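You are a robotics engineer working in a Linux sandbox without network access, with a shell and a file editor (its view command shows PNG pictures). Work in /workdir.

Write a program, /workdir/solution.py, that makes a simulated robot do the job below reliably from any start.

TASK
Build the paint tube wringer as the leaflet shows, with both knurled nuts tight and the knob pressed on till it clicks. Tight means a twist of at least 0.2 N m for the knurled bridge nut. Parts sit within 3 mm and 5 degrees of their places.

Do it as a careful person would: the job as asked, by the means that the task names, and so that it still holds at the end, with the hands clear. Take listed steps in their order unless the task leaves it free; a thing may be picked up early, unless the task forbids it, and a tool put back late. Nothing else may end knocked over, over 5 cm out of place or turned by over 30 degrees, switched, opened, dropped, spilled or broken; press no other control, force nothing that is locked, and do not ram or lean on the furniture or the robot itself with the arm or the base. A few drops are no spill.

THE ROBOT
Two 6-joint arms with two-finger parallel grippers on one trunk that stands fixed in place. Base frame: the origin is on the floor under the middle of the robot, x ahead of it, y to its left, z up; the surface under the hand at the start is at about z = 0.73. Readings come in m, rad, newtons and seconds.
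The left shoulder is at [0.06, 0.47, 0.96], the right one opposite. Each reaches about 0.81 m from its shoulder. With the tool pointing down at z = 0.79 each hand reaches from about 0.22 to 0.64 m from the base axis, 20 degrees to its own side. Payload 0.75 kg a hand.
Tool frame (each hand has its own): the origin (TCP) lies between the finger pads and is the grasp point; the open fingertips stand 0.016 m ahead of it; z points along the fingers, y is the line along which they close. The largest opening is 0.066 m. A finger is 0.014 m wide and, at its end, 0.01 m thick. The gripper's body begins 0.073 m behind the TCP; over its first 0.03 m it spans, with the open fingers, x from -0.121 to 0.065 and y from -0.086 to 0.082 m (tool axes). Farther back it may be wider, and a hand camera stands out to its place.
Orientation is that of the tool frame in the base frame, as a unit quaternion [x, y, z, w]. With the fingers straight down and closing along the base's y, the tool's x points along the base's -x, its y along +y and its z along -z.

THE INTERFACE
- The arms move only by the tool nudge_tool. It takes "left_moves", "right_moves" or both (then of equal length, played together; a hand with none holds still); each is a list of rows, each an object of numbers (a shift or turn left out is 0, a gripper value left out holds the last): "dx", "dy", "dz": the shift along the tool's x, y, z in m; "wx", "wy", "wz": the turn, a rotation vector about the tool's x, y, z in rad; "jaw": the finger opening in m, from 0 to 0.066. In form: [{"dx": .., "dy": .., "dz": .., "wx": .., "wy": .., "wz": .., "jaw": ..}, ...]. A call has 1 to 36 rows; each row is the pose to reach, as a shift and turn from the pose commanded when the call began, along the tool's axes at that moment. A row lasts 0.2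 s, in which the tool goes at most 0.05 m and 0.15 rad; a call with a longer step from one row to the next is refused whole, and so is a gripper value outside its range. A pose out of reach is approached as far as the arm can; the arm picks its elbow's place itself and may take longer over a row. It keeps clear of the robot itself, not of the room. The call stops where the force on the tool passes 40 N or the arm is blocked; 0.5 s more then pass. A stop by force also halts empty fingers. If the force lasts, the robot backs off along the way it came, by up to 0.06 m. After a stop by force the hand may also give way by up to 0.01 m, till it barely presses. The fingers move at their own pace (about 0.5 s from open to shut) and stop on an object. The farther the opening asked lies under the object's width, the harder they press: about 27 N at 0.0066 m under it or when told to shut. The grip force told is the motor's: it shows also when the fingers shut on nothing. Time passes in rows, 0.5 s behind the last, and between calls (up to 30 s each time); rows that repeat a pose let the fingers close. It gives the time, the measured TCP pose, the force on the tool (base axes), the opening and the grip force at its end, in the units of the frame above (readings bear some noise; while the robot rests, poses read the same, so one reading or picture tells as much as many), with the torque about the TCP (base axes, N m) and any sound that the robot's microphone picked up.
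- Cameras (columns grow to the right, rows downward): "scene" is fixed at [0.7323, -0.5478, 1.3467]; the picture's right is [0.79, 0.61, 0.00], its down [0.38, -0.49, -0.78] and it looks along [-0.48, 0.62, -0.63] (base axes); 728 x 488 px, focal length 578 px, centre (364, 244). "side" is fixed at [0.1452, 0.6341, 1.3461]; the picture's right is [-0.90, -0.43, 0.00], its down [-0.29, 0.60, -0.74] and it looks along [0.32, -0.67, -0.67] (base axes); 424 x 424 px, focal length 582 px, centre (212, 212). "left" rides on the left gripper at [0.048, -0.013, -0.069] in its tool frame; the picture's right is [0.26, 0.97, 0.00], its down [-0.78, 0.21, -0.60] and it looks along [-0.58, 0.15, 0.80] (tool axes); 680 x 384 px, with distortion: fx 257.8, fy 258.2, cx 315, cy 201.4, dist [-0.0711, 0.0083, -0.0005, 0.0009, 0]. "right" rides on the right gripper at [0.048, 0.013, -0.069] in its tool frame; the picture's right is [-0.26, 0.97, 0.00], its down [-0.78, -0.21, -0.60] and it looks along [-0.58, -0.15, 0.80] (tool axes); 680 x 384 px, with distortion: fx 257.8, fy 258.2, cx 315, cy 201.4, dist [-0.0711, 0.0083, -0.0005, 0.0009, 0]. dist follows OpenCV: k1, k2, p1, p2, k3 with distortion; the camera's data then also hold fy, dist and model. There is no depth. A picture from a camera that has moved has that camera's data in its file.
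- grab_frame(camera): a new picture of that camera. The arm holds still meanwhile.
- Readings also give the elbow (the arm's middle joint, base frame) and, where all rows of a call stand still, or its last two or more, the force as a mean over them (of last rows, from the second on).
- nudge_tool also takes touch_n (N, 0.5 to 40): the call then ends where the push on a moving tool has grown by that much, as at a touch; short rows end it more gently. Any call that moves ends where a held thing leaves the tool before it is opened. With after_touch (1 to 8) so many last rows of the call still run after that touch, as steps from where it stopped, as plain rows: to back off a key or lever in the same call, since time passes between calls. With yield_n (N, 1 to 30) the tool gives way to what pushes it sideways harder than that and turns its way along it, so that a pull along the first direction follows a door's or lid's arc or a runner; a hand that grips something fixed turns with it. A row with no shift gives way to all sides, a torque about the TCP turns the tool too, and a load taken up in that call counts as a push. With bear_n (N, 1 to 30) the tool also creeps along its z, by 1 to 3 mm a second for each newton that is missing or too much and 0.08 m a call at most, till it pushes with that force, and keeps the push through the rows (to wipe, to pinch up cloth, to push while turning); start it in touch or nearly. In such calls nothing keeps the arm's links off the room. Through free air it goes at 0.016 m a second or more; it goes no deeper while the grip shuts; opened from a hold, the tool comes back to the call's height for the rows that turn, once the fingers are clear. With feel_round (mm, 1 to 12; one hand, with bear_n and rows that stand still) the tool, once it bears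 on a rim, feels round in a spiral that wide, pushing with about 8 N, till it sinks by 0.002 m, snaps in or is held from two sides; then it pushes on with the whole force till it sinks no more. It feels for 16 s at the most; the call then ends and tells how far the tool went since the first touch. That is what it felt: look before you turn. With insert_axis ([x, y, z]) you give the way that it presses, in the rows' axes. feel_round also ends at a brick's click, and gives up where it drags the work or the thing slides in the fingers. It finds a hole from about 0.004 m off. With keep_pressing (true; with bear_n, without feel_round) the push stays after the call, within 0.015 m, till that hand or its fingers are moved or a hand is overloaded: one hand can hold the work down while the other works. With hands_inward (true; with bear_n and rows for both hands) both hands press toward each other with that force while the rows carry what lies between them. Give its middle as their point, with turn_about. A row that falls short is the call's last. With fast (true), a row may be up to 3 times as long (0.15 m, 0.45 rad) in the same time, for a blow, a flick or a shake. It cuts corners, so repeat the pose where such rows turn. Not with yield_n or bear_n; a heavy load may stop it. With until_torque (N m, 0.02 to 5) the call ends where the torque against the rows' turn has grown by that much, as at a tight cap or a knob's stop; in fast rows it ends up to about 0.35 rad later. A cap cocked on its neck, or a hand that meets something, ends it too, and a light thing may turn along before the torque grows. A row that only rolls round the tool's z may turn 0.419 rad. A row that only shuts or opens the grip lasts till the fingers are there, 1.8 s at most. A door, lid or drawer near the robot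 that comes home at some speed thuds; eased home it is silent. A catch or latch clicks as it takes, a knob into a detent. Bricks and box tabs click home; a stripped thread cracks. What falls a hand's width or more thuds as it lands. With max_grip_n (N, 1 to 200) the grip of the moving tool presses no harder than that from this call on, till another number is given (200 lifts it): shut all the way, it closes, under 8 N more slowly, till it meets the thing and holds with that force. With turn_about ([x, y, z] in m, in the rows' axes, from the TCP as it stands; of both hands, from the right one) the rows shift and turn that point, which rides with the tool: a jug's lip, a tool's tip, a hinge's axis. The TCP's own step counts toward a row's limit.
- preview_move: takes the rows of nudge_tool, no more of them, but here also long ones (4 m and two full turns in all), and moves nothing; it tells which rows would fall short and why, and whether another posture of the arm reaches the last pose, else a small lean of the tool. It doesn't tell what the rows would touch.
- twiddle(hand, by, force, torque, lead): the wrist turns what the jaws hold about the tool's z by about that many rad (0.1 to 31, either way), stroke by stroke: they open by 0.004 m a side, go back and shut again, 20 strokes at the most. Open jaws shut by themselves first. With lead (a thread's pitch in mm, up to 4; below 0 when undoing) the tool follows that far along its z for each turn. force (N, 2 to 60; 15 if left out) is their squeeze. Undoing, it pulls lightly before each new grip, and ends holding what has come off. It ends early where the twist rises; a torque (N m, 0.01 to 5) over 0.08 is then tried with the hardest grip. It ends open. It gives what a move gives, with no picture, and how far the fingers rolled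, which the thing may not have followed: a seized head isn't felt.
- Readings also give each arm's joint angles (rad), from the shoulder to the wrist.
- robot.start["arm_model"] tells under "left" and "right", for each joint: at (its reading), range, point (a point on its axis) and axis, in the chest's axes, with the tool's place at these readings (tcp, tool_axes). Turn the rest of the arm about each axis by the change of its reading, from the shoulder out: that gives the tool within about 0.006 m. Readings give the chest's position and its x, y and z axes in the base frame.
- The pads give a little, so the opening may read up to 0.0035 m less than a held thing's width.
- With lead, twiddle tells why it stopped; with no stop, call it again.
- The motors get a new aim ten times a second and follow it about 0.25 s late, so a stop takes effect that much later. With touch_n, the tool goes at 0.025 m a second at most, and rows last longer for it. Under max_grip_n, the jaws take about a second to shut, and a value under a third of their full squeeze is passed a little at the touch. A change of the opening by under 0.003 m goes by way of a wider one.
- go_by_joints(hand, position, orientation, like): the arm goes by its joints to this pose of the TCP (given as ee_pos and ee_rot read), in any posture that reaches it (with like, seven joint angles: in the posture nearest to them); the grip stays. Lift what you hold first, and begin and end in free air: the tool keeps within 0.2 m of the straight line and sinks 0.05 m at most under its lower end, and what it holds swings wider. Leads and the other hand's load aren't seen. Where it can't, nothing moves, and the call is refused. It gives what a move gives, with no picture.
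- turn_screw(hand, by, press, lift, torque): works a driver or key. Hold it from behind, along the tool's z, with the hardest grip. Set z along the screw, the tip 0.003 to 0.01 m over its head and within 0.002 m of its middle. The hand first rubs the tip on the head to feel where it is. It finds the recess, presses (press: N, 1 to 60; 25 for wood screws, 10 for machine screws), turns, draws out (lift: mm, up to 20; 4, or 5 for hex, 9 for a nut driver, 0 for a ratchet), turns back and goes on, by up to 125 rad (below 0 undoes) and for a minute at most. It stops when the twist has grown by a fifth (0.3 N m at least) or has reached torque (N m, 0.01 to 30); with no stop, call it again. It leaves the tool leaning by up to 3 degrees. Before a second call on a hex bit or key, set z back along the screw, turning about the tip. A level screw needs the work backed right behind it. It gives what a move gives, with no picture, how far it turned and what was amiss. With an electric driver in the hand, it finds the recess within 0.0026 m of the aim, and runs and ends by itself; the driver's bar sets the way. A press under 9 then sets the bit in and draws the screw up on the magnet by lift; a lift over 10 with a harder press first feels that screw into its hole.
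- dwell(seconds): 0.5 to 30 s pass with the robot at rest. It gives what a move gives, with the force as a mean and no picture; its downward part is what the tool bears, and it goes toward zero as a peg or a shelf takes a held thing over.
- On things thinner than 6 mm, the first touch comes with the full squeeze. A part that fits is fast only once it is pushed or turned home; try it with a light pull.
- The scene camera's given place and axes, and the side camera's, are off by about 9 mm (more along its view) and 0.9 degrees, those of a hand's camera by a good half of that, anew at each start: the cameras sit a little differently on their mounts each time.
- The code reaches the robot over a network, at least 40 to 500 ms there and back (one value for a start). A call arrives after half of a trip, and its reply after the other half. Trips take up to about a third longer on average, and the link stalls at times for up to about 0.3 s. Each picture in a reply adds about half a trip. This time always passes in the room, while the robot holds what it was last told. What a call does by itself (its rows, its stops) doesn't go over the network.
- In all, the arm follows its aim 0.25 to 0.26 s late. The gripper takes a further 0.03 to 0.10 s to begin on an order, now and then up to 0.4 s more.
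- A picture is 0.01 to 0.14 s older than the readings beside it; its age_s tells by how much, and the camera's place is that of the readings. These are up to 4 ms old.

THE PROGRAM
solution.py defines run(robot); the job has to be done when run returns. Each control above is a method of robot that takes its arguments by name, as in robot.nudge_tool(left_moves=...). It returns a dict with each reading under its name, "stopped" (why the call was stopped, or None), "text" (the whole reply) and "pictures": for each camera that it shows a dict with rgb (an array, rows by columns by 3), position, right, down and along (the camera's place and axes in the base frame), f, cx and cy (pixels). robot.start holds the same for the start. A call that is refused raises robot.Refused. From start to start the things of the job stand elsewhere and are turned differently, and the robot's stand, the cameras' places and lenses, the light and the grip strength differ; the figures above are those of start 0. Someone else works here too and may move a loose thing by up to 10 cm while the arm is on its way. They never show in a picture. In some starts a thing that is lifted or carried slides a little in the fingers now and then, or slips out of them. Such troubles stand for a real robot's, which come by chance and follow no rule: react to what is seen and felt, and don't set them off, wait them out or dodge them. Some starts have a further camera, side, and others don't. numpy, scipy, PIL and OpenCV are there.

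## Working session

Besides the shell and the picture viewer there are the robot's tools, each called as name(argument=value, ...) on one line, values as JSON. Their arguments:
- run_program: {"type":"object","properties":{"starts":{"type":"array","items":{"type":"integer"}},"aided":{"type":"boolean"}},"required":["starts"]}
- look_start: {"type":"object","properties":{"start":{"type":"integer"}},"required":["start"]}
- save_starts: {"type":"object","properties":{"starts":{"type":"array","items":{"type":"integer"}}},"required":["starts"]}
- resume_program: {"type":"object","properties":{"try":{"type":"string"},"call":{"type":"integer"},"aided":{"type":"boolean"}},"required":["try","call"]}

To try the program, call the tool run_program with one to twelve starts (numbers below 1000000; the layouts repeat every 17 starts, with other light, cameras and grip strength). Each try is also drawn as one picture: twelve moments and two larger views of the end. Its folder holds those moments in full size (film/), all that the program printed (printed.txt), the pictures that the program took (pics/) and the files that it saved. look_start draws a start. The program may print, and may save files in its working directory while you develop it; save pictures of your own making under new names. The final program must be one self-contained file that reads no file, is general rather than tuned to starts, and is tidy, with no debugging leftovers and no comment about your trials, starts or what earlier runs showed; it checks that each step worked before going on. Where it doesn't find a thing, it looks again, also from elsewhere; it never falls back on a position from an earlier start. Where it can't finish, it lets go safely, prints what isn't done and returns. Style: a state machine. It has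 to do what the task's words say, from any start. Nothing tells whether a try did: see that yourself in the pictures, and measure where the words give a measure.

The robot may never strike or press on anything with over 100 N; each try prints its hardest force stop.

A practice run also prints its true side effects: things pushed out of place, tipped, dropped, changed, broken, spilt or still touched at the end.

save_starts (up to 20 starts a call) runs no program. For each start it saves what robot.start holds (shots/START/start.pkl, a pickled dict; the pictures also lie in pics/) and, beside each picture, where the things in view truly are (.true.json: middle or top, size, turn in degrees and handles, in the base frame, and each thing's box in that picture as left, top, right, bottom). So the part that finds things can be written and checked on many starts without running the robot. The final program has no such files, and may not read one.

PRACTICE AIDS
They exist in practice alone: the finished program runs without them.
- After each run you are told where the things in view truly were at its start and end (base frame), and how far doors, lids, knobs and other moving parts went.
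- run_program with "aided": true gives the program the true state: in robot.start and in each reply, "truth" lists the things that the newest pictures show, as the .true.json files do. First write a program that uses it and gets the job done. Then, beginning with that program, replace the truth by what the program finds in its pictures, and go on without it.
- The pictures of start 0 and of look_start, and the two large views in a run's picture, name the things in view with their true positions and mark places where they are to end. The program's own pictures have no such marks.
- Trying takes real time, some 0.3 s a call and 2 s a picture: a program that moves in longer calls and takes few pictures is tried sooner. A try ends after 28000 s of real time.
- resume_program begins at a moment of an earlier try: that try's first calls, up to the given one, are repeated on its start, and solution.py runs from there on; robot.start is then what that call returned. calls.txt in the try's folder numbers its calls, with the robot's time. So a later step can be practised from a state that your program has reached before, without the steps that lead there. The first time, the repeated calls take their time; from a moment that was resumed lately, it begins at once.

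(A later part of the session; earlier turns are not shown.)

```bash
cd /workdir && cat src/35_kinds* src/40_search* src/50_planning*
```

```text
# ---------------------------------------------------------------------------------------------- grips

class Grip:
    """A way to hold a part: the tool's pose in the part's frame, with the jaws open and shut. A rough one only serves to shift the part."""

    def __init__(self, tool, shut, width, opening, cost=0.0, rough=False):
        self.tool, self.shut, self.width, self.opening, self.cost, self.rough = tool, shut, width, opening, cost, rough


def grip_from_above(lying, point, floor, width, opening, lean, skew=0, cost=0.0, rough=False):
    """For a part with the attitude lying: the jaws close along y, the middle line of their pads passes through the point,
    and their ends come down to floor below it (mm). The tool leans about y (degrees). It may come skewed about x;
    the part then squares up as the jaws shut."""
    rot = DOWN @ rot_y(np.radians(lean))
    back = pose(None, -EZ * (floor * MM + (PAD @ rot[2]).min()) / rot[2, 2])
    tool, shut = (pose(lying.T @ turn(EX * np.radians(angle)) @ rot, np.array(point) * MM) @ back for angle in (skew, 0))
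    return Grip(tool, shut, width * MM, opening * MM, cost + (lean / 25) ** 2, rough)


class Kind:
    """A sort of part: its shape and look, how it may be held, how it is symmetric, how it may lie, and the points that guide it in."""

    def __init__(self, shape, tint, grips, turns, rests, guides=((0, 0, 0),), twin=None):
        self.shape, self.tint, self.grips, self.rests = shape, tint, grips, rests
        self.guides = np.array(guides) * MM
        self.fine_grips = [grip for grip in grips if not grip.rough]
        self.twin = None if twin is None else pose(twin)
        self.turns = [pose(rot) for rot in turns]
        body = shape.bodies[0]
        self.centre = (body.min(0) + body.max(0)) / 2
        self.inside = self.centre + 0.6 * (np.linspace(body, self.centre, 3, endpoint=False).reshape(-1, 3) - self.centre)

    def squared(self, place):
        """The same pose of a round part, with its x level."""
        if len(self.turns) == 1:
            return place
        axis = place[:3, 2]
        x = unit(np.cross(EZ, axis) if abs(axis[2]) < 0.995 else np.cross(EY, axis))
        return pose(np.c_[x, np.cross(axis, x), axis], place[:3, 3])

    def uprights(self, place):
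        """The part's own directions that point up when it lies on a level floor."""
        if self.shape in (STEEL, BRASS):
            return [unit(place[2, :3] * [1, 1, 0])]
        return [BRIDGE_REST[2]] if self.shape is BRIDGE else [EZ, -EZ]

    def between_jaws(self, held):
        """How a part with this pose in the tool's frame comes to sit when the jaws shut on it."""
        axis = held[:3, 0 if self.shape is BRIDGE else 2]
        rot = swing(axis, axis * ([0, 1, 0] if self.shape is BRIDGE else [1, 0, 1])) @ held[:3, :3]
        return pose(rot, carry(held, self.centre) * [1, 0, 1] - rot @ self.centre)

    def next_rests(self, place):
        """The attitudes to let the part go in, each with the one that it then settles in.
        A part that lies on its face is turned over by way of its rim."""
        if self.shape in (STEEL, BRASS):
            return [(rot @ ALONG_SHAFT,) * 2 for rot in about_z(90)]
        if place[2, 2] < -0.3:
            return [(rot @ rot_y(np.pi / 2),) * 2 for rot in about_z(45)]
        if self.shape is BRIDGE:
            return [(rot @ BRIDGE_REST @ rot_y(-np.radians(BRIDGE_SKEW)), rot @ BRIDGE_REST) for rot in about_z(45)]
        return [(np.eye(3),) * 2]

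    def lying(self, rot, spot, floor=0.0):
        """The pose with this attitude, its centre over the spot and its lowest point on the floor."""
        height = 0.0 if self.shape is FRAME else -(self.shape.corners @ rot[2]).min()
        return pose(rot, [*(spot[:2] - (rot @ self.centre)[:2]), floor + height])


def about_z(step):
    return [rot_z(angle) for angle in np.radians(np.arange(0, 360, step))]


def round_rests():
    tipped = [rot @ rot_y(angle) for angle in (0.75, 1.7) for rot in about_z(45)]
    return [np.eye(3), rot_y(np.pi)] + tipped


def roller_grips():
    return [grip_from_above(rot_z(flip) @ ALONG_SHAFT, (0, 0, along), depth + 0.08 * abs(lean), 21.4, 35, lean,
                            cost=abs(along) / 12 + (8.5 - depth) / 3)
            for flip in (-np.pi / 2, np.pi / 2) for lean in range(-30, 31, 10) for along in (0, -12, 12) for depth in (8.5, 5.5)]


def bridge_grips():
    """The bridge lies aslant on its feet; jaws that come nearer to level get deeper round it."""
    skews, floors = {BRIDGE_SKEW: 0.0, 14: 1.0, 0: 0.5, -BRIDGE_SKEW: 1.5}, {6: 0.0, 3.5: 1.0, 0: 4.0}
    return [grip_from_above(rot_z(side * np.pi / 2), (0, along, 4.5), floor, 46, 55, lean, skew * side,
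                            skews[skew] + floors[floor] + abs(along) / 12, rough=abs(along) > 15)
            for skew in skews for floor in floors for side in (-1, 1) for along in (0, -15, 15, -30, 30, -42, 42)
            for lean in (0, -8, 8, -15, 15, -22, 22, -30, 30, -37, 37, -45, 45)]


def round_grips(middle, floor, rough_floors, width, weight):
    """Across the rim of a nut or knob, whose middle is this far from the hub's end: lying on its hub, on its face, or on its rim."""
    grips = [grip_from_above(np.eye(3), (0, 0, middle), floor, width, width + 13, lean) for lean in range(-50, 51, 5)]
    for lying, depth in zip((np.eye(3), rot_y(np.pi), rot_y(np.pi / 2), rot_y(-np.pi / 2)), (*rough_floors, 7, 7)):
        grips += [grip_from_above(lying, (0, 0, middle), depth - less, width, width + 8, lean, skew, 1 + abs(skew) / 8 + less / 2, rough=True)
                  for lean in range(-56, 57, 4) for skew in range(-16, 17, 4) for less in (0, 3.5) if abs(lean) + 2 * abs(skew) <= 60]
    for grip in grips:
        grip.cost *= weight
    return grips


BRIDGE_REST, BRIDGE_SKEW = rot_y(0.283), 10
JOURNALS, BRIDGE_HOLES = ((0, 0, -40), (0, 0, 40)), ((10, -STUD_Y, 0), (10, STUD_Y, 0))
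ROLLER_RESTS = [rot @ ALONG_SHAFT for rot in about_z(22.5)]
STEEL_KIND = Kind(STEEL, "grey", roller_grips(), about_z(10), ROLLER_RESTS, JOURNALS, rot_y(np.pi))
BRASS_KIND = Kind(BRASS, "gold", roller_grips(), about_z(10) + [rot_y(np.pi) @ rot for rot in about_z(10)], ROLLER_RESTS[:8], JOURNALS)
BRIDGE_KIND = Kind(BRIDGE, "black", bridge_grips(), [np.eye(3)],
                   [rot @ rot_y(tip) for rot in about_z(15) for tip in (0, 0.283, 0.55)], BRIDGE_HOLES, rot_z(np.pi))
NUT_KIND = Kind(NUT, "gold", round_grips(8, 6, (5, 4.5), 26.4, 1), about_z(15), round_rests())
KNOB_KIND = Kind(KNOB, "cream", round_grips(14, 8, (4, 6), 37.6, 0.5), about_z(7.5), round_rests())
FRAME_KIND = Kind(FRAME, "red", [], [np.eye(3)], about_z(15))


# ---------------------------------------------------------------------------------------------- finding parts

FLAT = np.array([4 * MM, 4 * MM, 1e-6, 1e-6, 1e-6, 0.05])
LOOSE = np.array([6 * MM, 6 * MM, 5 * MM, 0.25, 0.25, 0.25])
SEARCH_CELL = 0.003
SEARCH_AREA = np.stack(np.meshgrid(np.arange(-0.2, 0.19, SEARCH_CELL), np.arange(-0.43, 0.4, SEARCH_CELL), [0.008], indexing="ij"), -1)[:, :, 0]
LEDGES = np.array([80, 15, 40, 62]) * MM


def floor_at(points):
    return np.where((np.abs(np.asarray(points)[..., :2]) < MAT_HALF).all(-1), 0.0, TABLE)


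def in_sight(view, points, others):
    seen = view.shows(points)
    for shape, place in others:
        seen[seen] = ~shape.hides(place, view.place[:3, 3], points[seen])
    return seen


def cover(kind, place, views, others):
    """The share of the part's place that has the part's colour."""
    points = carry(place, kind.inside)
    seen = [hit for view in views for hit in view.tinted(kind.tint, points)[in_sight(view, points, others)]]
    return np.mean(seen) if len(seen) > 3 else 0.0


def best_views(views, spot, others, count):
    """The views that show this spot best."""
    points = spot + np.r_[ring(0.015, 0.0, 8), [[0, 0, 0.005]]]
    worth = np.array([in_sight(view, points, others).mean() ** 2 / norm(view.place[:3, 3] - spot) for view in views])
    return [views[i] for i in np.argsort(-worth)[:count] if worth[i] > 0]


def colour_map(tint, views, others, level):
    """Over the table: the share of the views that see this colour there, just above a level."""
    points = SEARCH_AREA.reshape(-1, 3) + level * EZ
    votes, looks = np.zeros((2, len(points)), np.float32)
    for view in views:
        seen = unit(view.place[:3, 3] - points)[:, 2] > 0.4
        seen[seen] = in_sight(view, points[seen], others)
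        votes[seen] += view.tinted(tint, points[seen])
        looks += seen
    return ((votes + 0.1) / (looks + 0.3)).reshape(SEARCH_AREA.shape[:2])


def guesses(kind, views, others, count, level):
    """For each patch of the part's colour and about its size, the ways the part might lie there."""
    share, matches = colour_map(kind.tint, views, others, level), []
    half = int(kind.shape.radius / SEARCH_CELL) + 5
    for rot in kind.rests:
        outline = ((kind.shape.bodies[0] - kind.centre) @ rot.T)[:, 1::-1] / SEARCH_CELL + half
        inside = cv2.fillConvexPoly(np.zeros((2 * half + 1,) * 2, np.float32), cv2.convexHull(outline.round().astype(np.int32)), 1)
        around = grow(inside, 9) - inside
        matches.append(cv2.filter2D(share, -1, inside / inside.sum() - around / around.sum()))
    matches = np.array(matches)
    best = matches.max(0)
    peaks = np.argwhere((best >= cv2.dilate(best, np.ones((11, 11)))) & (best > 0.1))
    for i, j in sorted(peaks, key=lambda peak: -best[tuple(peak)])[:count]:
        near = np.s_[max(i - 3, 0):i + 4, max(j - 3, 0):j + 4]
        spots = [(match[near].max(), SEARCH_AREA[near].reshape(-1, 3)[match[near].argmax()]) for match in matches]
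        yield [kind.lying(rot, spot, level or floor_at(spot)) for rot, (match, spot) in zip(kind.rests, spots) if match > 0.65 * best[i, j]]


def rate(kind, guess, views, others, spread, spans):
    """The fitted pose, and from 0 to 1 how well edges and colour agree with it."""
    place, score = fit(kind.shape, guess, views, spread, others, spans)
    corners = carry(place, kind.shape.corners)
    sunk = max(0.0, (floor_at(corners) - corners[:, 2]).max() - 2 * MM)
    return place, score * np.sqrt(cover(kind, place, views, others)) - 30 * sunk


def identify(kind, starts, views, others):
    """The pose that best explains the pictures, from these first guesses. A plain way of lying is preferred."""
    views = best_views(views, carry(starts[0], kind.centre), others, 7)
    spread = FLAT * 2 if kind is FRAME_KIND else LOOSE

    def top(found):
        return sorted(found, key=lambda item: -item[1])

    tries = top(rate(kind, start, views[:3], others, spread, (12, 8, 5)) for start in starts)
    place, score = top(rate(kind, place, views, others, spread, (8, 5, 3)) for place, _ in tries[:4])[0]
    if kind.twin is not None:
        place, score = top(rate(kind, place @ flip, views, others, spread, (4, 3)) for flip in (np.eye(4), kind.twin))[0]
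    spot = carry(place, kind.centre)
    for upright in kind.uprights(place):
        if angle_between(place[:3, :3] @ upright, EZ) < 0.25:
            rest = kind.lying(swing(place[:3, :3] @ upright, EZ) @ place[:3, :3], spot, floor_at(spot))
            rest, rest_score = rate(kind, rest, views, others, FLAT, (4, 3))
            if rest_score > 0.88 * score:
                return kind.squared(rest), max(score, rest_score)
    return kind.squared(place), score


def search(kind, views, others, count, hints, front):
    """Up to count poses of parts of this kind beyond the robot's front, with their scores, the surest first.
    It tries the hinted poses, then the table, then the frame's ledges."""
    found = []
    levels, least = ([0.0], 0.17) if kind is FRAME_KIND else ([0.0, *LEDGES], 0.25)
    for starts in chain(hints, *(guesses(kind, views, others, 2 if level else count + 3, level) for level in levels)):
        found = sorted(found + [identify(kind, starts, views, others)], key=lambda item: -item[1])
        LOG("  candidates", *[x for item in found[:3] for x in item])
        found = [(place, score) for k, (place, score) in enumerate(found)
                 if score > least and place[0, 3] > front and all(norm(place[:3, 3] - better[:3, 3]) > 0.015 for better, _ in found[:k])]
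        if sum(score > 0.5 for _, score in found) >= count:
            break
    return found[:count]


# ---------------------------------------------------------------------------------------------- room to move

def skin(body, step):
    """Points spread over the surface of a convex body."""
    points = []
    for a, b, c in body[ConvexHull(body).simplices]:
        n = int(max(norm(b - a), norm(c - a), norm(c - b)) / step * 1.5) + 1
        points += [a + (b - a) * i / n + (c - a) * j / n for i in range(n + 1) for j in range(n + 1 - i)]
    points = np.concatenate([body, points])
    return np.concatenate([body, points[np.unique((points / step).round(), axis=0, return_index=True)[1]]])


PALM = MM * np.concatenate([skin(body, 9) for body in (
    block((-24, 24), (-86, 86), (-100, -73)), block((22, 66), (-32, 32), (-95, -69)), rod((42, -100), (42, -235), sides=12),
    prism([(-24, -80), (-112, -92), (-122, -100), (-122, -122), (-80, -140), (-24, -140)], (-24, 24)))])
ONE_FINGER = np.concatenate([skin(body.reshape(-1, 3), 4 * MM) for body in [PAD] + [finger(0, 1)[k:k + 2] for k in range(1, len(FINGER) - 1)]])
RELEASE = 9 * MM
RELAY_COST, MISHAP_COST, DETOUR_COST = 2.0, 4.0, 15.0
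ALIKE = np.array([0.012, 0.012, 0.012, 0.2, 0.2, 0.2])
ROOMY_SPOT = np.array([-0.1, -0.08])
ARC_STEP = 0.135


def fingers(opening):
    one = ONE_FINGER + [0, opening / 2, 0]
    return np.concatenate([one, one * [1, -1, 1]])


class Terrain:
    """The height of everything around the mat, as a map, and the tool's poses in which a pick has failed."""

    CELL, CORNER, SIZE = 0.002, np.array([-0.5, -0.6]), (460, 600)
    LEAFLET_FOOT, LEAFLET_SLOPE, LEAFLET_TOP = 0.18, 2.1, 0.27
    MARGINS = ((6 * MM, 16 * MM, 0.0), (4 * MM, 10 * MM, 0.7), (2 * MM, 4 * MM, 3.0))

    def __init__(self, solids, mishaps=()):
        self.mishaps = mishaps
        self.cells = self.CORNER + self.CELL * np.moveaxis(np.indices(self.SIZE), 0, -1)
        self.floor = floor_at(self.cells).astype(np.float32)
        leaflet = np.minimum((self.cells[..., 0] - self.LEAFLET_FOOT) * self.LEAFLET_SLOPE, self.LEAFLET_TOP)
        self.things = np.where(leaflet > 0, leaflet, -1).astype(np.float32)
        self.maps = {}
        for shape, place in solids:
            for body, planes in zip(shape.bodies, shape.planes):
                self._add(carry(place, body), planes @ inverse(place))

    def _add(self, corners, planes):
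        low, high = self._cell(corners.min(0)), self._cell(corners.max(0)) + 1
        area = np.s_[low[0]:high[0], low[1]:high[1]]
        slope = np.where(np.abs(planes[:, 2]) < 1e-4, 1e-4, planes[:, 2])
        level = -(self.cells[area] @ planes[:, :2].T + planes[:, 3] - 0.5 * MM) / slope
        top, bottom = level[..., slope > 0].min(-1), level[..., slope < 0].max(-1)
        self.things[area] = np.maximum(self.things[area], np.where(top >= bottom, top, -1))

    def _cell(self, points):
        return np.clip(((points[..., :2] - self.CORNER) / self.CELL).round().astype(int), 0, np.array(self.SIZE) - 1)

    def rise(self, points, margin, grazing=False):
        """How far the points must go up to keep the margin; grazing ones may come close to the floor."""
        if (margin, grazing) not in self.maps:
            disc = cv2.getStructuringElement(cv2.MORPH_ELLIPSE, (2 * round(margin / self.CELL) + 1,) * 2)
            floor = cv2.dilate(self.floor, np.ones((3, 3))) if grazing else cv2.dilate(self.floor, disc) + margin
            self.maps[margin, grazing] = np.maximum(floor, cv2.dilate(self.things, disc) + margin)
        return (self.maps[margin, grazing][tuple(self._cell(points).T)] - points[:, 2]).max()

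    def tightness(self, tools, opening):
        """A cost for how closely the hand passes other things at these poses; infinite where it would touch."""
        tips, palm = (np.concatenate([carry(tool, points) for tool in tools]) for points in (fingers(opening), PALM))
        for tip_margin, palm_margin, cost in self.MARGINS:
            if self.rise(tips, tip_margin, grazing=True) <= 0 and self.rise(palm, palm_margin) <= 0:
                return cost
        return np.inf

    def wariness(self, tool):
        return MISHAP_COST * sum(norm(gap(tool, mishap) / ALIKE) < 1 for mishap in self.mishaps)


def backed(tool, distance):
    return shifted(tool, -distance * tool[:3, 2])


def raised(place, height):
    return shifted(place, height * EZ)


def awkwardness(arm, tool):
    """A cost for nearing full stretch, the shoulder's stop or a straight wrist, for jaws that close aslant and for a twisted wrist."""
    q = arm.joints(tool)
    nearness = np.array([(arm.stretch(tool) - 0.555) / 0.025, (q[1] - 1.13) / 0.04, (0.45 - q[4]) / 0.15])
    return (nearness.clip(0) ** 2).sum() + 6 * tool[2, 1] ** 2 + 0.05 * norm(q[[3, 5]])


class Choice:
    """An arm, a grip, and the tool's pose for them."""

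    def __init__(self, cost, arm, grip, tool):
        self.cost, self.arm, self.grip, self.tool = cost, arm, grip, tool
        self.arc = None

    @property
    def total(self):
        return self.cost + self.grip.cost


def choose(arm, grip, places, terrain, way_in=None):
    """The best of a part's equivalent poses to hold it in. With way_in, the part comes from that side and the camera looks ahead."""
    best = Choice(np.inf, arm, grip, None)
    tools = [place @ (grip.tool if way_in is None else grip.shut) for place in places]
    tools = [tool for tool in tools if tool[2, 2] < -0.5 and arm.reaches(tool)
             and (way_in is None or (tool @ arm.model.mount)[:3, 2] @ way_in < 0)]
    for cost, _, tool in sorted((awkwardness(arm, t) + terrain.wariness(t), i, t) for i, t in enumerate(tools)):
        if cost >= best.cost:
            break
        path = [backed(tool, distance) for distance in (0, 0.008, 0.02, 0.045)]
        opening = grip.opening
        if way_in is not None:
            path += [shifted(tool, way_in * distance) for distance in (0.02, 0.04)]
            opening = grip.width + RELEASE
        cost += terrain.tightness(path, opening)
        if cost < best.cost and all(arm.reaches(step, REACH + 0.008, 0.18) for step in path):
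            best = Choice(cost, arm, grip, tool)
    return best


def choices(arms, kind, grips, place, terrain, way_in=None):
    """Every arm and grip that can hold a part in this pose."""
    found = (choose(arm, grip, [place @ turned for turned in kind.turns], terrain, way_in) for arm in arms for grip in grips)
    return {(choice.arm, choice.grip): choice for choice in found if choice.cost < np.inf}


def turning_choices(arms, seat, terrain):
    """Every arm and grip that can turn a nut on this seat, each with its longest clockwise arc of angles.
    Where the stud is too far for an upright tool, a leaning one swings round the stud's axis."""
    found = {}
    for arm, grip in ((arm, grip) for arm in arms for grip in NUT_KIND.fine_grips if grip.tool[2, 2] < -0.75):
        arcs, roll = [[]], -np.inf
        for angle in -ARC_STEP * np.arange(4 * np.pi / ARC_STEP):
            tool = seat @ pose(rot_z(angle)) @ grip.tool
            fine = arm.reaches(raised(tool, 0.01)) and abs(arm.joints(tool)[5]) < 2.8 and arm.joints(tool)[4] > 0.45
            if not fine or arm.joints(tool)[5] < roll:
                arcs.append([])
            if fine and terrain.tightness([raised(tool, 3 * MM)], grip.opening) < np.inf:
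                arcs[-1].append(angle)
            else:
                arcs.append([])
            roll = arm.joints(tool)[5] if fine else -np.inf
        arc = list(max(arcs, key=len))
        while arc and arm.stretch(seat @ pose(rot_z(arc[0])) @ grip.tool) > EASY_REACH:
            arc.pop(0)
        if len(arc) > 6:
            tool = seat @ pose(rot_z(arc[0])) @ grip.tool
            found[arm, grip] = Choice(100 / len(arc) - 2.5 - grip.cost / 2, arm, grip, tool)
            found[arm, grip].arc = np.array(arc)
    return found


def free_spots(kind, place, terrain, height):
    """Where on the bare mat a part may be put down for a while: its pose when let go from this height, and at rest."""
    for held, rested in kind.next_rests(place):
        for x in np.arange(-0.14, 0.141, 0.035):
            for y in np.arange(-0.225, 0.226, 0.0375):
                spot = kind.lying(rested, np.array([x, y]))
                outline = carry(spot, kind.shape.points)
                if (np.abs(outline[:, :2]) < MAT_HALF - 0.008).all() and terrain.rise(outline * [1, 1, 0] + 1e-4, 0.012, True) <= 0:
                    yield kind.lying(held, np.array([x, y]), height), spot


def cheapest(found, count):
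    """Of each arm's choices, the few that cost least."""
    found = sorted(found, key=lambda choice: choice.total)
    return [choice for k, choice in enumerate(found) if sum(other.arm is choice.arm for other in found[:k]) < count]


def relay(kind, place, firsts, puts, terrain, limit=np.inf, height=0.0):
    """The best way to lay a part down so that it can go on from there: its cost, the pick, the pose to let it go in, and its rest."""
    best, lasts = (limit, None, None, None), cheapest(puts.values(), 6)
    least = min([first.total for first in firsts], default=0.0)
    for release, spot in free_spots(kind, place, terrain, height):
        base = RELAY_COST + 3 * (norm(spot[:2, 3] - place[:2, 3]) + norm(spot[:2, 3]))
        ends = [spot @ turned for turned in kind.turns]
        onward = DETOUR_COST + 30 * norm(spot[:2, 3] - ROOMY_SPOT)
        for last in lasts:
            if last.total < min(best[0] - base - least, onward):
                onward = min(onward, last.total + choose(last.arm, last.grip, ends, terrain).cost)
        for first in firsts:
            cost = base + onward + first.total
            if cost < best[0]:
                put = choose(first.arm, first.grip, [release @ turned for turned in kind.turns], terrain, EZ)
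                if cost + put.cost < best[0]:
                    best = (cost + put.cost, first, put.tool @ inverse(put.grip.shut), spot)
    return best


def plan(arms, kind, place, puts, terrain):
    """How to bring a part to one of the puts: the pick, and the put unless the part has to be laid down first."""
    picks = choices(arms, kind, kind.fine_grips, place, terrain)
    direct = [(picks[key].cost + put.total, picks[key], put) for key, put in puts.items() if key in picks]
    cost, pick, put = min(direct, key=lambda option: option[0], default=(np.inf, None, None))
    if cost > RELAY_COST + min(put.total for put in puts.values()) + 1:
        picks.update(choices(arms, kind, [grip for grip in kind.grips if grip.rough], place, terrain))
        cost, first, _, _ = relay(kind, place, cheapest(picks.values(), 10 if place[2, 2] > -0.3 else 60), puts, terrain, cost)
        if first is not None:
            pick, put = first, None
    LOG("plan", cost, pick and pick.arm.side, pick and pick.tool, put and put.tool)
    return pick, put
```

```bash
cd /workdir && cat src/60_bench*
```

```text
# ---------------------------------------------------------------------------------------------- handling

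TOUR = ((0, 0.06, 0.30, 0, 0, 0), (0, 0.06, 0.26, -50, 0, 0), (0, 0.06, 0.22, -100, 0, 0), (0, 0.06, 0.22, -40, 20, 0),
        (0, 0.06, 0.22, -10, 0, 25), (0, 0.06, 0.22, 20, -15, 0), (0, 0.06, 0.22, 60, 0, 0), (0, 0.06, 0.22, 100, 0, -10),
        (0, 0.06, 0.22, 40, 10, -20), (0, 0.06, 0.2, 0, 0, 0))
SWEEP = ((-0.07, 0.2, 0.24, 0), (0.08, 0.2, 0.24, -40), (0, 0.25, 0.24, 60), (0.09, 0.03, 0.24, -150), (0.06, 0, 0.24, 20), (-0.1, 0, 0.24, 90))
UNKNOWN = Shape([block((-200, 180), (-430, 400), (0, 97))], step=500)
CLEARANCE = 16 * MM
HOVER = 0.045
RELEASE_HEIGHTS = np.array([0, 3, 6, 10]) * MM
FINGERTIPS = np.array([[0, -0.02, 0.01], [0, 0.02, 0.01]])
AT_REST = np.array([4 * MM, 4 * MM, 0.6 * MM, 0.015, 0.015, 0.06])
CAMERA_DOUBT = np.array([1 * MM, 1 * MM, 1 * MM, 0.008, 0.008, 0.008])
FRAME_TOP, FRAME_SEEN, FRAME_SURE = EZ * CHEEK_TOP * MM, 0.4, 0.52
JOGS = np.concatenate([np.diag([3 * MM, 3 * MM, 0, 0, 0, 0.04])[[0, 1, 5]] * sign for sign in (-1, 1)])
SNUG = np.array([0.3 * MM, 0.3 * MM, 0.3 * MM, 0.02, 0.012, 0.012])
IN_FINGERS = np.array([3 * MM, 0.3 * MM, 2.5 * MM, 0.025, 0.1, 0.012])
SINKING = np.array([0, 0, 2.5 * MM, 0, 0, 0])
SLIDES = [np.array([x * MM, 0, z * MM, 0, tip, 0]) for x, z, tip in ((-7, 0, 0), (7, 0, 0), (0, 5, 0), (0, 0, -0.15), (0, 0, 0.15))]


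class Part:
    """A thing of the job: where it is, who holds it how, and its seat on the frame.
    It comes to its seat from the side way_in and first meets the frame at the distance entry.
    A fitted part rides with the frame; it is done when its step is."""

    def __init__(self, name, kind, seat=None, way_in=EZ, entry=0.0):
        self.name, self.kind, self.seat, self.way_in, self.entry = name, kind, seat, way_in, entry
        self.place = self.arm = self.held = self.width = None
        self.match = 1.0
        self.lost, self.fitted, self.done = True, False, False


class Bench:
    """The two arms and all that is known about the things before them."""

    def __init__(self, robot, parts):
        mat = find_mat([View(picture) for picture in robot.start["pictures"].values()])
        self.sounds = []
        self.arms = self.left, self.right = [Arm(robot, side, mat, self.sounds) for side in ("left", "right")]
        self.frame = Part("frame", FRAME_KIND)
        self.parts = parts
        self.things = [self.frame, *parts]
        self.parked, self.mishaps = set(), []

    def solids(self, *without):
        known = [part for part in self.things if not (part.lost or part.fitted and self.frame.lost or part.arm or part in without)]
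        return [(ROBOT_SLAB, self.slab), (FIXTURES, np.eye(4))] + [(part.kind.shape, part.place) for part in known]

    @property
    def slab(self):
        base = self.left.model.base
        return pose(rot_z(yaw_of(base)), [*base[:2, 3], -MAT_HEIGHT])

    def terrain(self, *without):
        return Terrain(self.solids(*without) + [(UNKNOWN, np.eye(4))] * any(part.lost for part in self.things), self.mishaps)

    def load_of(self, arm):
        return next((part for part in self.parts if part.arm is arm), None)

    def put(self, part, place):
        for rider in self.parts if part is self.frame else ():
            if rider.fitted:
                rider.place = place @ inverse(part.place) @ rider.place
        part.place, part.lost = place, False

    def misfit(self, part):
        """How far the part is from its seat: along its way in, aside, and in tilt."""
        place = inverse(self.frame.place) @ part.place
        offset, tilt = (place - part.seat)[:3, 3], angle_between(place[:3, 2], part.seat[:3, 2])
        tilt = min(tilt, np.pi - tilt) if part.kind is BRASS_KIND else tilt
        return offset @ part.way_in, norm(sideways(offset, part.way_in)), tilt

    def way_out(self, part):
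        """The shift that takes the part clear of what it rests on or is threaded on."""
        along, aside, _ = self.misfit(part)
        if aside < 10 * MM and -5 * MM < along < part.entry:
            return self.frame.place[:3, :3] @ part.way_in * (part.entry - along + 12 * MM)
        return EZ * 25 * MM

    # ------------------------------------------------------------------ going about

    def outline(self, arm):
        load = self.load_of(arm)
        points = [PALM, fingers(arm.opening)]
        return np.concatenate(points + [carry(load.held, load.kind.shape.points)] if load else points)

    def travel(self, arm, goal):
        """Takes the hand to a pose, as high over everything as it must and no higher."""
        terrain, points, stops = self.terrain(), self.outline(arm), [arm.tool, goal]
        way, smooth = arm.way_through(stops)
        if not smooth:
            stops[1:1] = [arm.pulled_in(pose(swing(end[:3, 2], -EZ) @ end[:3, :3], end[:3, 3])) for end in stops]
            way, _ = arm.way_through(stops)
        height = max(tool[2, 3] + terrain.rise(carry(tool, points), CLEARANCE) for tool in way)
        corners = [arm.pulled_in(raised(stop, max(0.0, height - stop[2, 3]))) for k, stop in enumerate(stops)
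                   if height > stop[2, 3] + MM or 0 < k < len(stops) - 1]
        self.parked.discard(arm)
        arm.move(*corners, goal, speed=0.022 if self.load_of(arm) else 0.032, wait=2)

    def park(self, arm):
        if arm not in self.parked:
            self.travel(arm, arm.model.base @ pose(DOWN, [0.33, 0.45 * arm.outward, 1.0]))
            self.parked.add(arm)

    def other(self, arm):
        return self.right if arm is self.left else self.left

    def withdraw(self, arm):
        """Backs the hand out of whatever went wrong into free air, and brings its command in order."""
        load, tool = self.load_of(arm), arm.tool
        if load is not None:
            load.place = tool @ load.held
            if not self.holds(load):
                load.arm, load.lost, load = None, True, None
        if load is None:
            arm.set_jaws(min(OPEN, arm.opening + RELEASE))
        arm.relax()
        out = arm.pulled_in(backed(tool, 0.03) if load is None else shifted(tool, self.way_out(load)))
        clear = arm.pulled_in(raised(out, max(0.0, self.terrain().rise(carry(out, self.outline(arm)), CLEARANCE))))
        arm.move(out, clear, speed=0.008, free=False)
        arm.reset_command()

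    def vantage(self, arm, target, distance, yaw, lean=(0, 0), slide=0.0):
        """A pose from which the camera sees the target: leaning, or sliding toward the shoulder, till it is in reach."""
        out = unit((target - arm.root) * [1, 1, 0])
        heading = rot_z(np.arctan2(out[1], out[0]))
        terrain, points = self.terrain(), self.outline(arm)
        for k in range(14):
            tilt = np.radians([lean[0] * arm.outward, lean[1] - (0 if slide else 3.5 * k), 0])
            rot = turn(heading @ tilt) @ heading @ rot_z(np.radians(yaw) * arm.outward) @ DOWN
            camera = pose(rot) @ arm.model.mount
            tool = pose(rot, target - out * slide * k - distance * camera[:3, :3] @ unit([0, -0.3, 1]) - camera[:3, 3])
            tool = raised(tool, max(0.0, terrain.rise(carry(tool, points), CLEARANCE) + 0.01))
            if arm.reaches(tool, 0.578):
                return tool
        return None

    def views_from(self, arm, stations, learn=False):
        views = []
        self.park(self.other(arm))
        for station in stations:
            tool = self.vantage(arm, *station)
            if tool is not None:
                self.travel(arm, tool)
                views.append(arm.look(learn))
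        return views

    # ------------------------------------------------------------------ looking

    def calibrate(self, arm):
        """Shows the mat to the hand's camera from many postures, and gives the pictures."""
        stations = [(np.array([x, y * arm.outward, 0]), distance, yaw, lean, 0.02) for x, y, distance, yaw, *lean in TOUR]
        views = self.views_from(arm, stations, learn=True) + self.sweep(arm, learn=True)
        if len(arm.model.sightings) < 8:
            raise Trouble(f"the {arm.side} camera cannot make out the mat's grid")
        return [view for view in views if view.located]

    def sweep(self, arm, learn=False, twist=0):
        stations = [(np.array([x, y * arm.outward, 0]), distance, yaw + twist) for x, y, distance, yaw in SWEEP]
        return self.views_from(arm, stations, learn)

    def hints(self, part):
        """Where to look first for a part seen before: where that was, and on the way into its seat."""
        hints = [] if part.place is None else [[part.place]]
        if hints and part is not self.frame and norm((part.place - self.frame.place @ part.seat)[:3, 3]) < 0.08:
            hints.append([self.frame.place @ shifted(part.seat, part.way_in * part.entry * share) for share in (0, 0.5, 1)])
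        return hints

    def recognise(self, views):
        """Searches the pictures for the things that are lost. True if none is left."""
        for part in self.things:
            if part.lost and (part is self.frame or not self.frame.lost):
                alike = [other for other in self.things if other.lost and other.kind is part.kind]
                hints = [hint for other in alike for hint in self.hints(other)]
                for other, (place, score) in zip(alike, search(part.kind, views, self.solids(), len(alike), hints, self.slab[0, 3] + ROBOT_FRONT)):
                    self.put(other, place)
                    LOG("found", other.name, place, score)
        return not any(part.lost for part in self.things)

    def find_lost(self, views=()):
        """Searches these pictures, then looks all over the table, again and again from other sides."""
        views, twists = list(views), [0, 45, -45]
        while not (views and self.recognise(views[-32:])):
            if not twists:
                raise Trouble("cannot find the " + " and the ".join(part.name for part in self.things if part.lost))
            twist = twists.pop(0)
            views += [view for arm in sorted(self.arms, key=lambda arm: arm in self.parked) for view in self.sweep(arm, twist=twist)]

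    def relocate(self, part, arm):
        """Finds a thing that is no longer where it was: first close by, then all over the table."""
        part.lost = True
        self.find_lost(self.views_from(arm, [(part.place[:3, 3] * [1, 1, 0], 0.25, yaw) for yaw in (-70, 0, 70)]))

    def measure(self, part, view, spread=AT_REST, spans=(10, 6, 3)):
        """Corrects a lying part's pose from a close picture. Gives the match, or zero if it is not there."""
        place, score = rate(part.kind, part.place, [view], self.solids(part), spread, spans)
        LOG("measure", part.name, gap(place, part.place), score)
        if score < 0.25:
            return 0.0
        part.place = place
        return score

    def measure_frame(self, view, arm):
        """Corrects where the frame stands; where no grid was seen, also the height and lean of the camera."""
        frame, load = self.frame.place, self.load_of(arm)
        others = self.solids(self.frame) + ([(load.kind.shape, view.tool @ load.held)] if load else [])
        spread = np.diag(FLAT ** 2) + spread_about(view.place, CAMERA_DOUBT / (6 if view.located else 1), frame[:3, 3])
        place, score = best_of(fit(FRAME, frame, [view], spread, others, spans) for spans in ((5, 3), (14, 9, 5, 3)))
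        if score < FRAME_SURE:
            place, score = best_of([(place, score), *(fit(FRAME, stepped(frame, jog), [view], spread, others, (9, 5, 3)) for jog in JOGS)])
        LOG("frame", gap(place, frame), score)
        if score < FRAME_SEEN:
            self.frame.lost = True
            raise Trouble("the frame is not where it was")
        self.put(self.frame, pose(rot_z(yaw_of(place)), carry(place, FRAME_TOP) * [1, 1, 0]))
        fix = self.frame.place @ inverse(place)
        arm.touch_up, view.place, view.tool = fix @ arm.touch_up, fix @ view.place, fix @ view.tool

    @staticmethod
    def holds(part):
        return part.width - 4.5 * MM < part.arm.opening < part.width + 3.5 * MM

    def measure_load(self, part, view):
        """Corrects how the part sits between the fingers. It is taken to have slid only where that matches clearly better."""
        if not self.holds(part):
            raise Trouble(f"the {part.name} left the fingers")

        def fitted(deviations, slide=0 * SNUG):
            guess = view.tool @ stepped(part.held, slide)
            spread = spread_about(view.tool, deviations, guess[:3, 3]) + np.diag(SINKING ** 2)
            return fit(part.kind.shape, guess, [view], spread, self.solids(), (12, 6, 3))

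        snug, loose = fitted(SNUG), fitted(IN_FINGERS)
        if max(snug[1], loose[1]) < 0.8 * part.match:
            loose = best_of([loose] + [fitted(IN_FINGERS, slide) for slide in SLIDES])
        place, score = loose if loose[1] > 1.12 * snug[1] else snug
        LOG("load", part.name, gap(inverse(view.tool) @ place, part.held), snug[1], loose[1], part.arm.opening)
        part.held, part.place, part.match = inverse(view.tool) @ place, place, score

    # ------------------------------------------------------------------ taking and leaving

    def pick(self, part, choice):
        """Takes a part up. False if it was not where it had been seen."""
        arm, grip = choice.arm, choice.grip
        part.place = choice.tool @ inverse(grip.tool)
        self.mishaps.append(choice.tool)
        self.park(self.other(arm))
        arm.set_jaws(grip.opening)
        self.travel(arm, backed(choice.tool, HOVER))
        match, tool = self.measure(part, arm.look()), part.place @ grip.tool
        if not match or norm((tool - choice.tool)[:3, 3]) > 5 * MM:
            self.mishaps.pop()
            if match < 0.4:
                self.relocate(part, arm)
            return False
        for distance in (0.02, 0.007, 0.0):
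            arm.move(backed(tool, distance), speed=0.008)
        arm.settle(tool, FINGERTIPS, EZ, 1.0 * MM, 1.3 * MM)
        LOG("at grip", part.name, gap(arm.tool, tool), arm.force)
        if norm(gap(arm.tool, tool)[:3]) > 4 * MM:
            raise Trouble(f"the fingers did not get round the {part.name}")
        held = inverse(arm.tool) @ part.place
        arm.set_jaws(0)
        part.arm, part.width, part.match = arm, grip.width, 0.55
        part.held = part.kind.between_jaws(held)
        arm.move(arm.pulled_in(shifted(tool, self.way_out(part))), speed=0.01)
        self.measure_load(part, arm.look())
        self.mishaps.pop()
        return True

    def let_go(self, part):
        arm = part.arm
        part.place = arm.tool @ part.held
        arm.relax()
        arm.set_jaws(min(OPEN, part.width + RELEASE))
        part.arm = None
        tool = arm.tool
        arm.move(backed(tool, 0.012), backed(tool, HOVER), speed=0.01)

    def lay_down(self, part, puts):
        """Puts the held part on the mat where a hand can best take it on to one of the puts."""
        arm = part.arm
        hold = Choice(0.0, arm, Grip(None, inverse(part.held), part.width, part.width + RELEASE), arm.tool)
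        for height in RELEASE_HEIGHTS:
            _, _, spot, rest = relay(part.kind, part.place, [hold], puts, Terrain(self.solids(), self.mishaps), height=height)
            LOG("lay", part.name, spot)
            if spot is not None:
                break
        else:
            raise Trouble(f"there is no room to lay the {part.name} down")
        self.travel(arm, arm.pulled_in(raised(spot, 0.025) @ inverse(part.held)))
        self.measure_load(part, arm.look())
        for above in (0.012, 0.004, 0.0):
            arm.move(raised(spot, above) @ inverse(part.held), speed=0.006, free=above > 0)
        LOG("laid", gap(arm.tool @ part.held, spot), arm.force)
        self.let_go(part)
        part.place = shifted(rest, (part.place - spot)[:3, 3] * [1, 1, 0])

    def fetch(self, part, puts):
        """Gets the part into a hand that can fit it, and gives that hand's choice among the puts."""
        if not puts:
            raise Trouble(f"no hand reaches the place of the {part.name}")
        for _ in range(6):
            pick, put = plan(self.arms, part.kind, part.place, puts, self.terrain(part))
            if pick is None:
                raise Trouble(f"no hand can take the {part.name}")
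            if self.pick(part, pick):
                if put is not None:
                    return put
                self.lay_down(part, puts)
        raise Trouble(f"could not get hold of the {part.name}")
```

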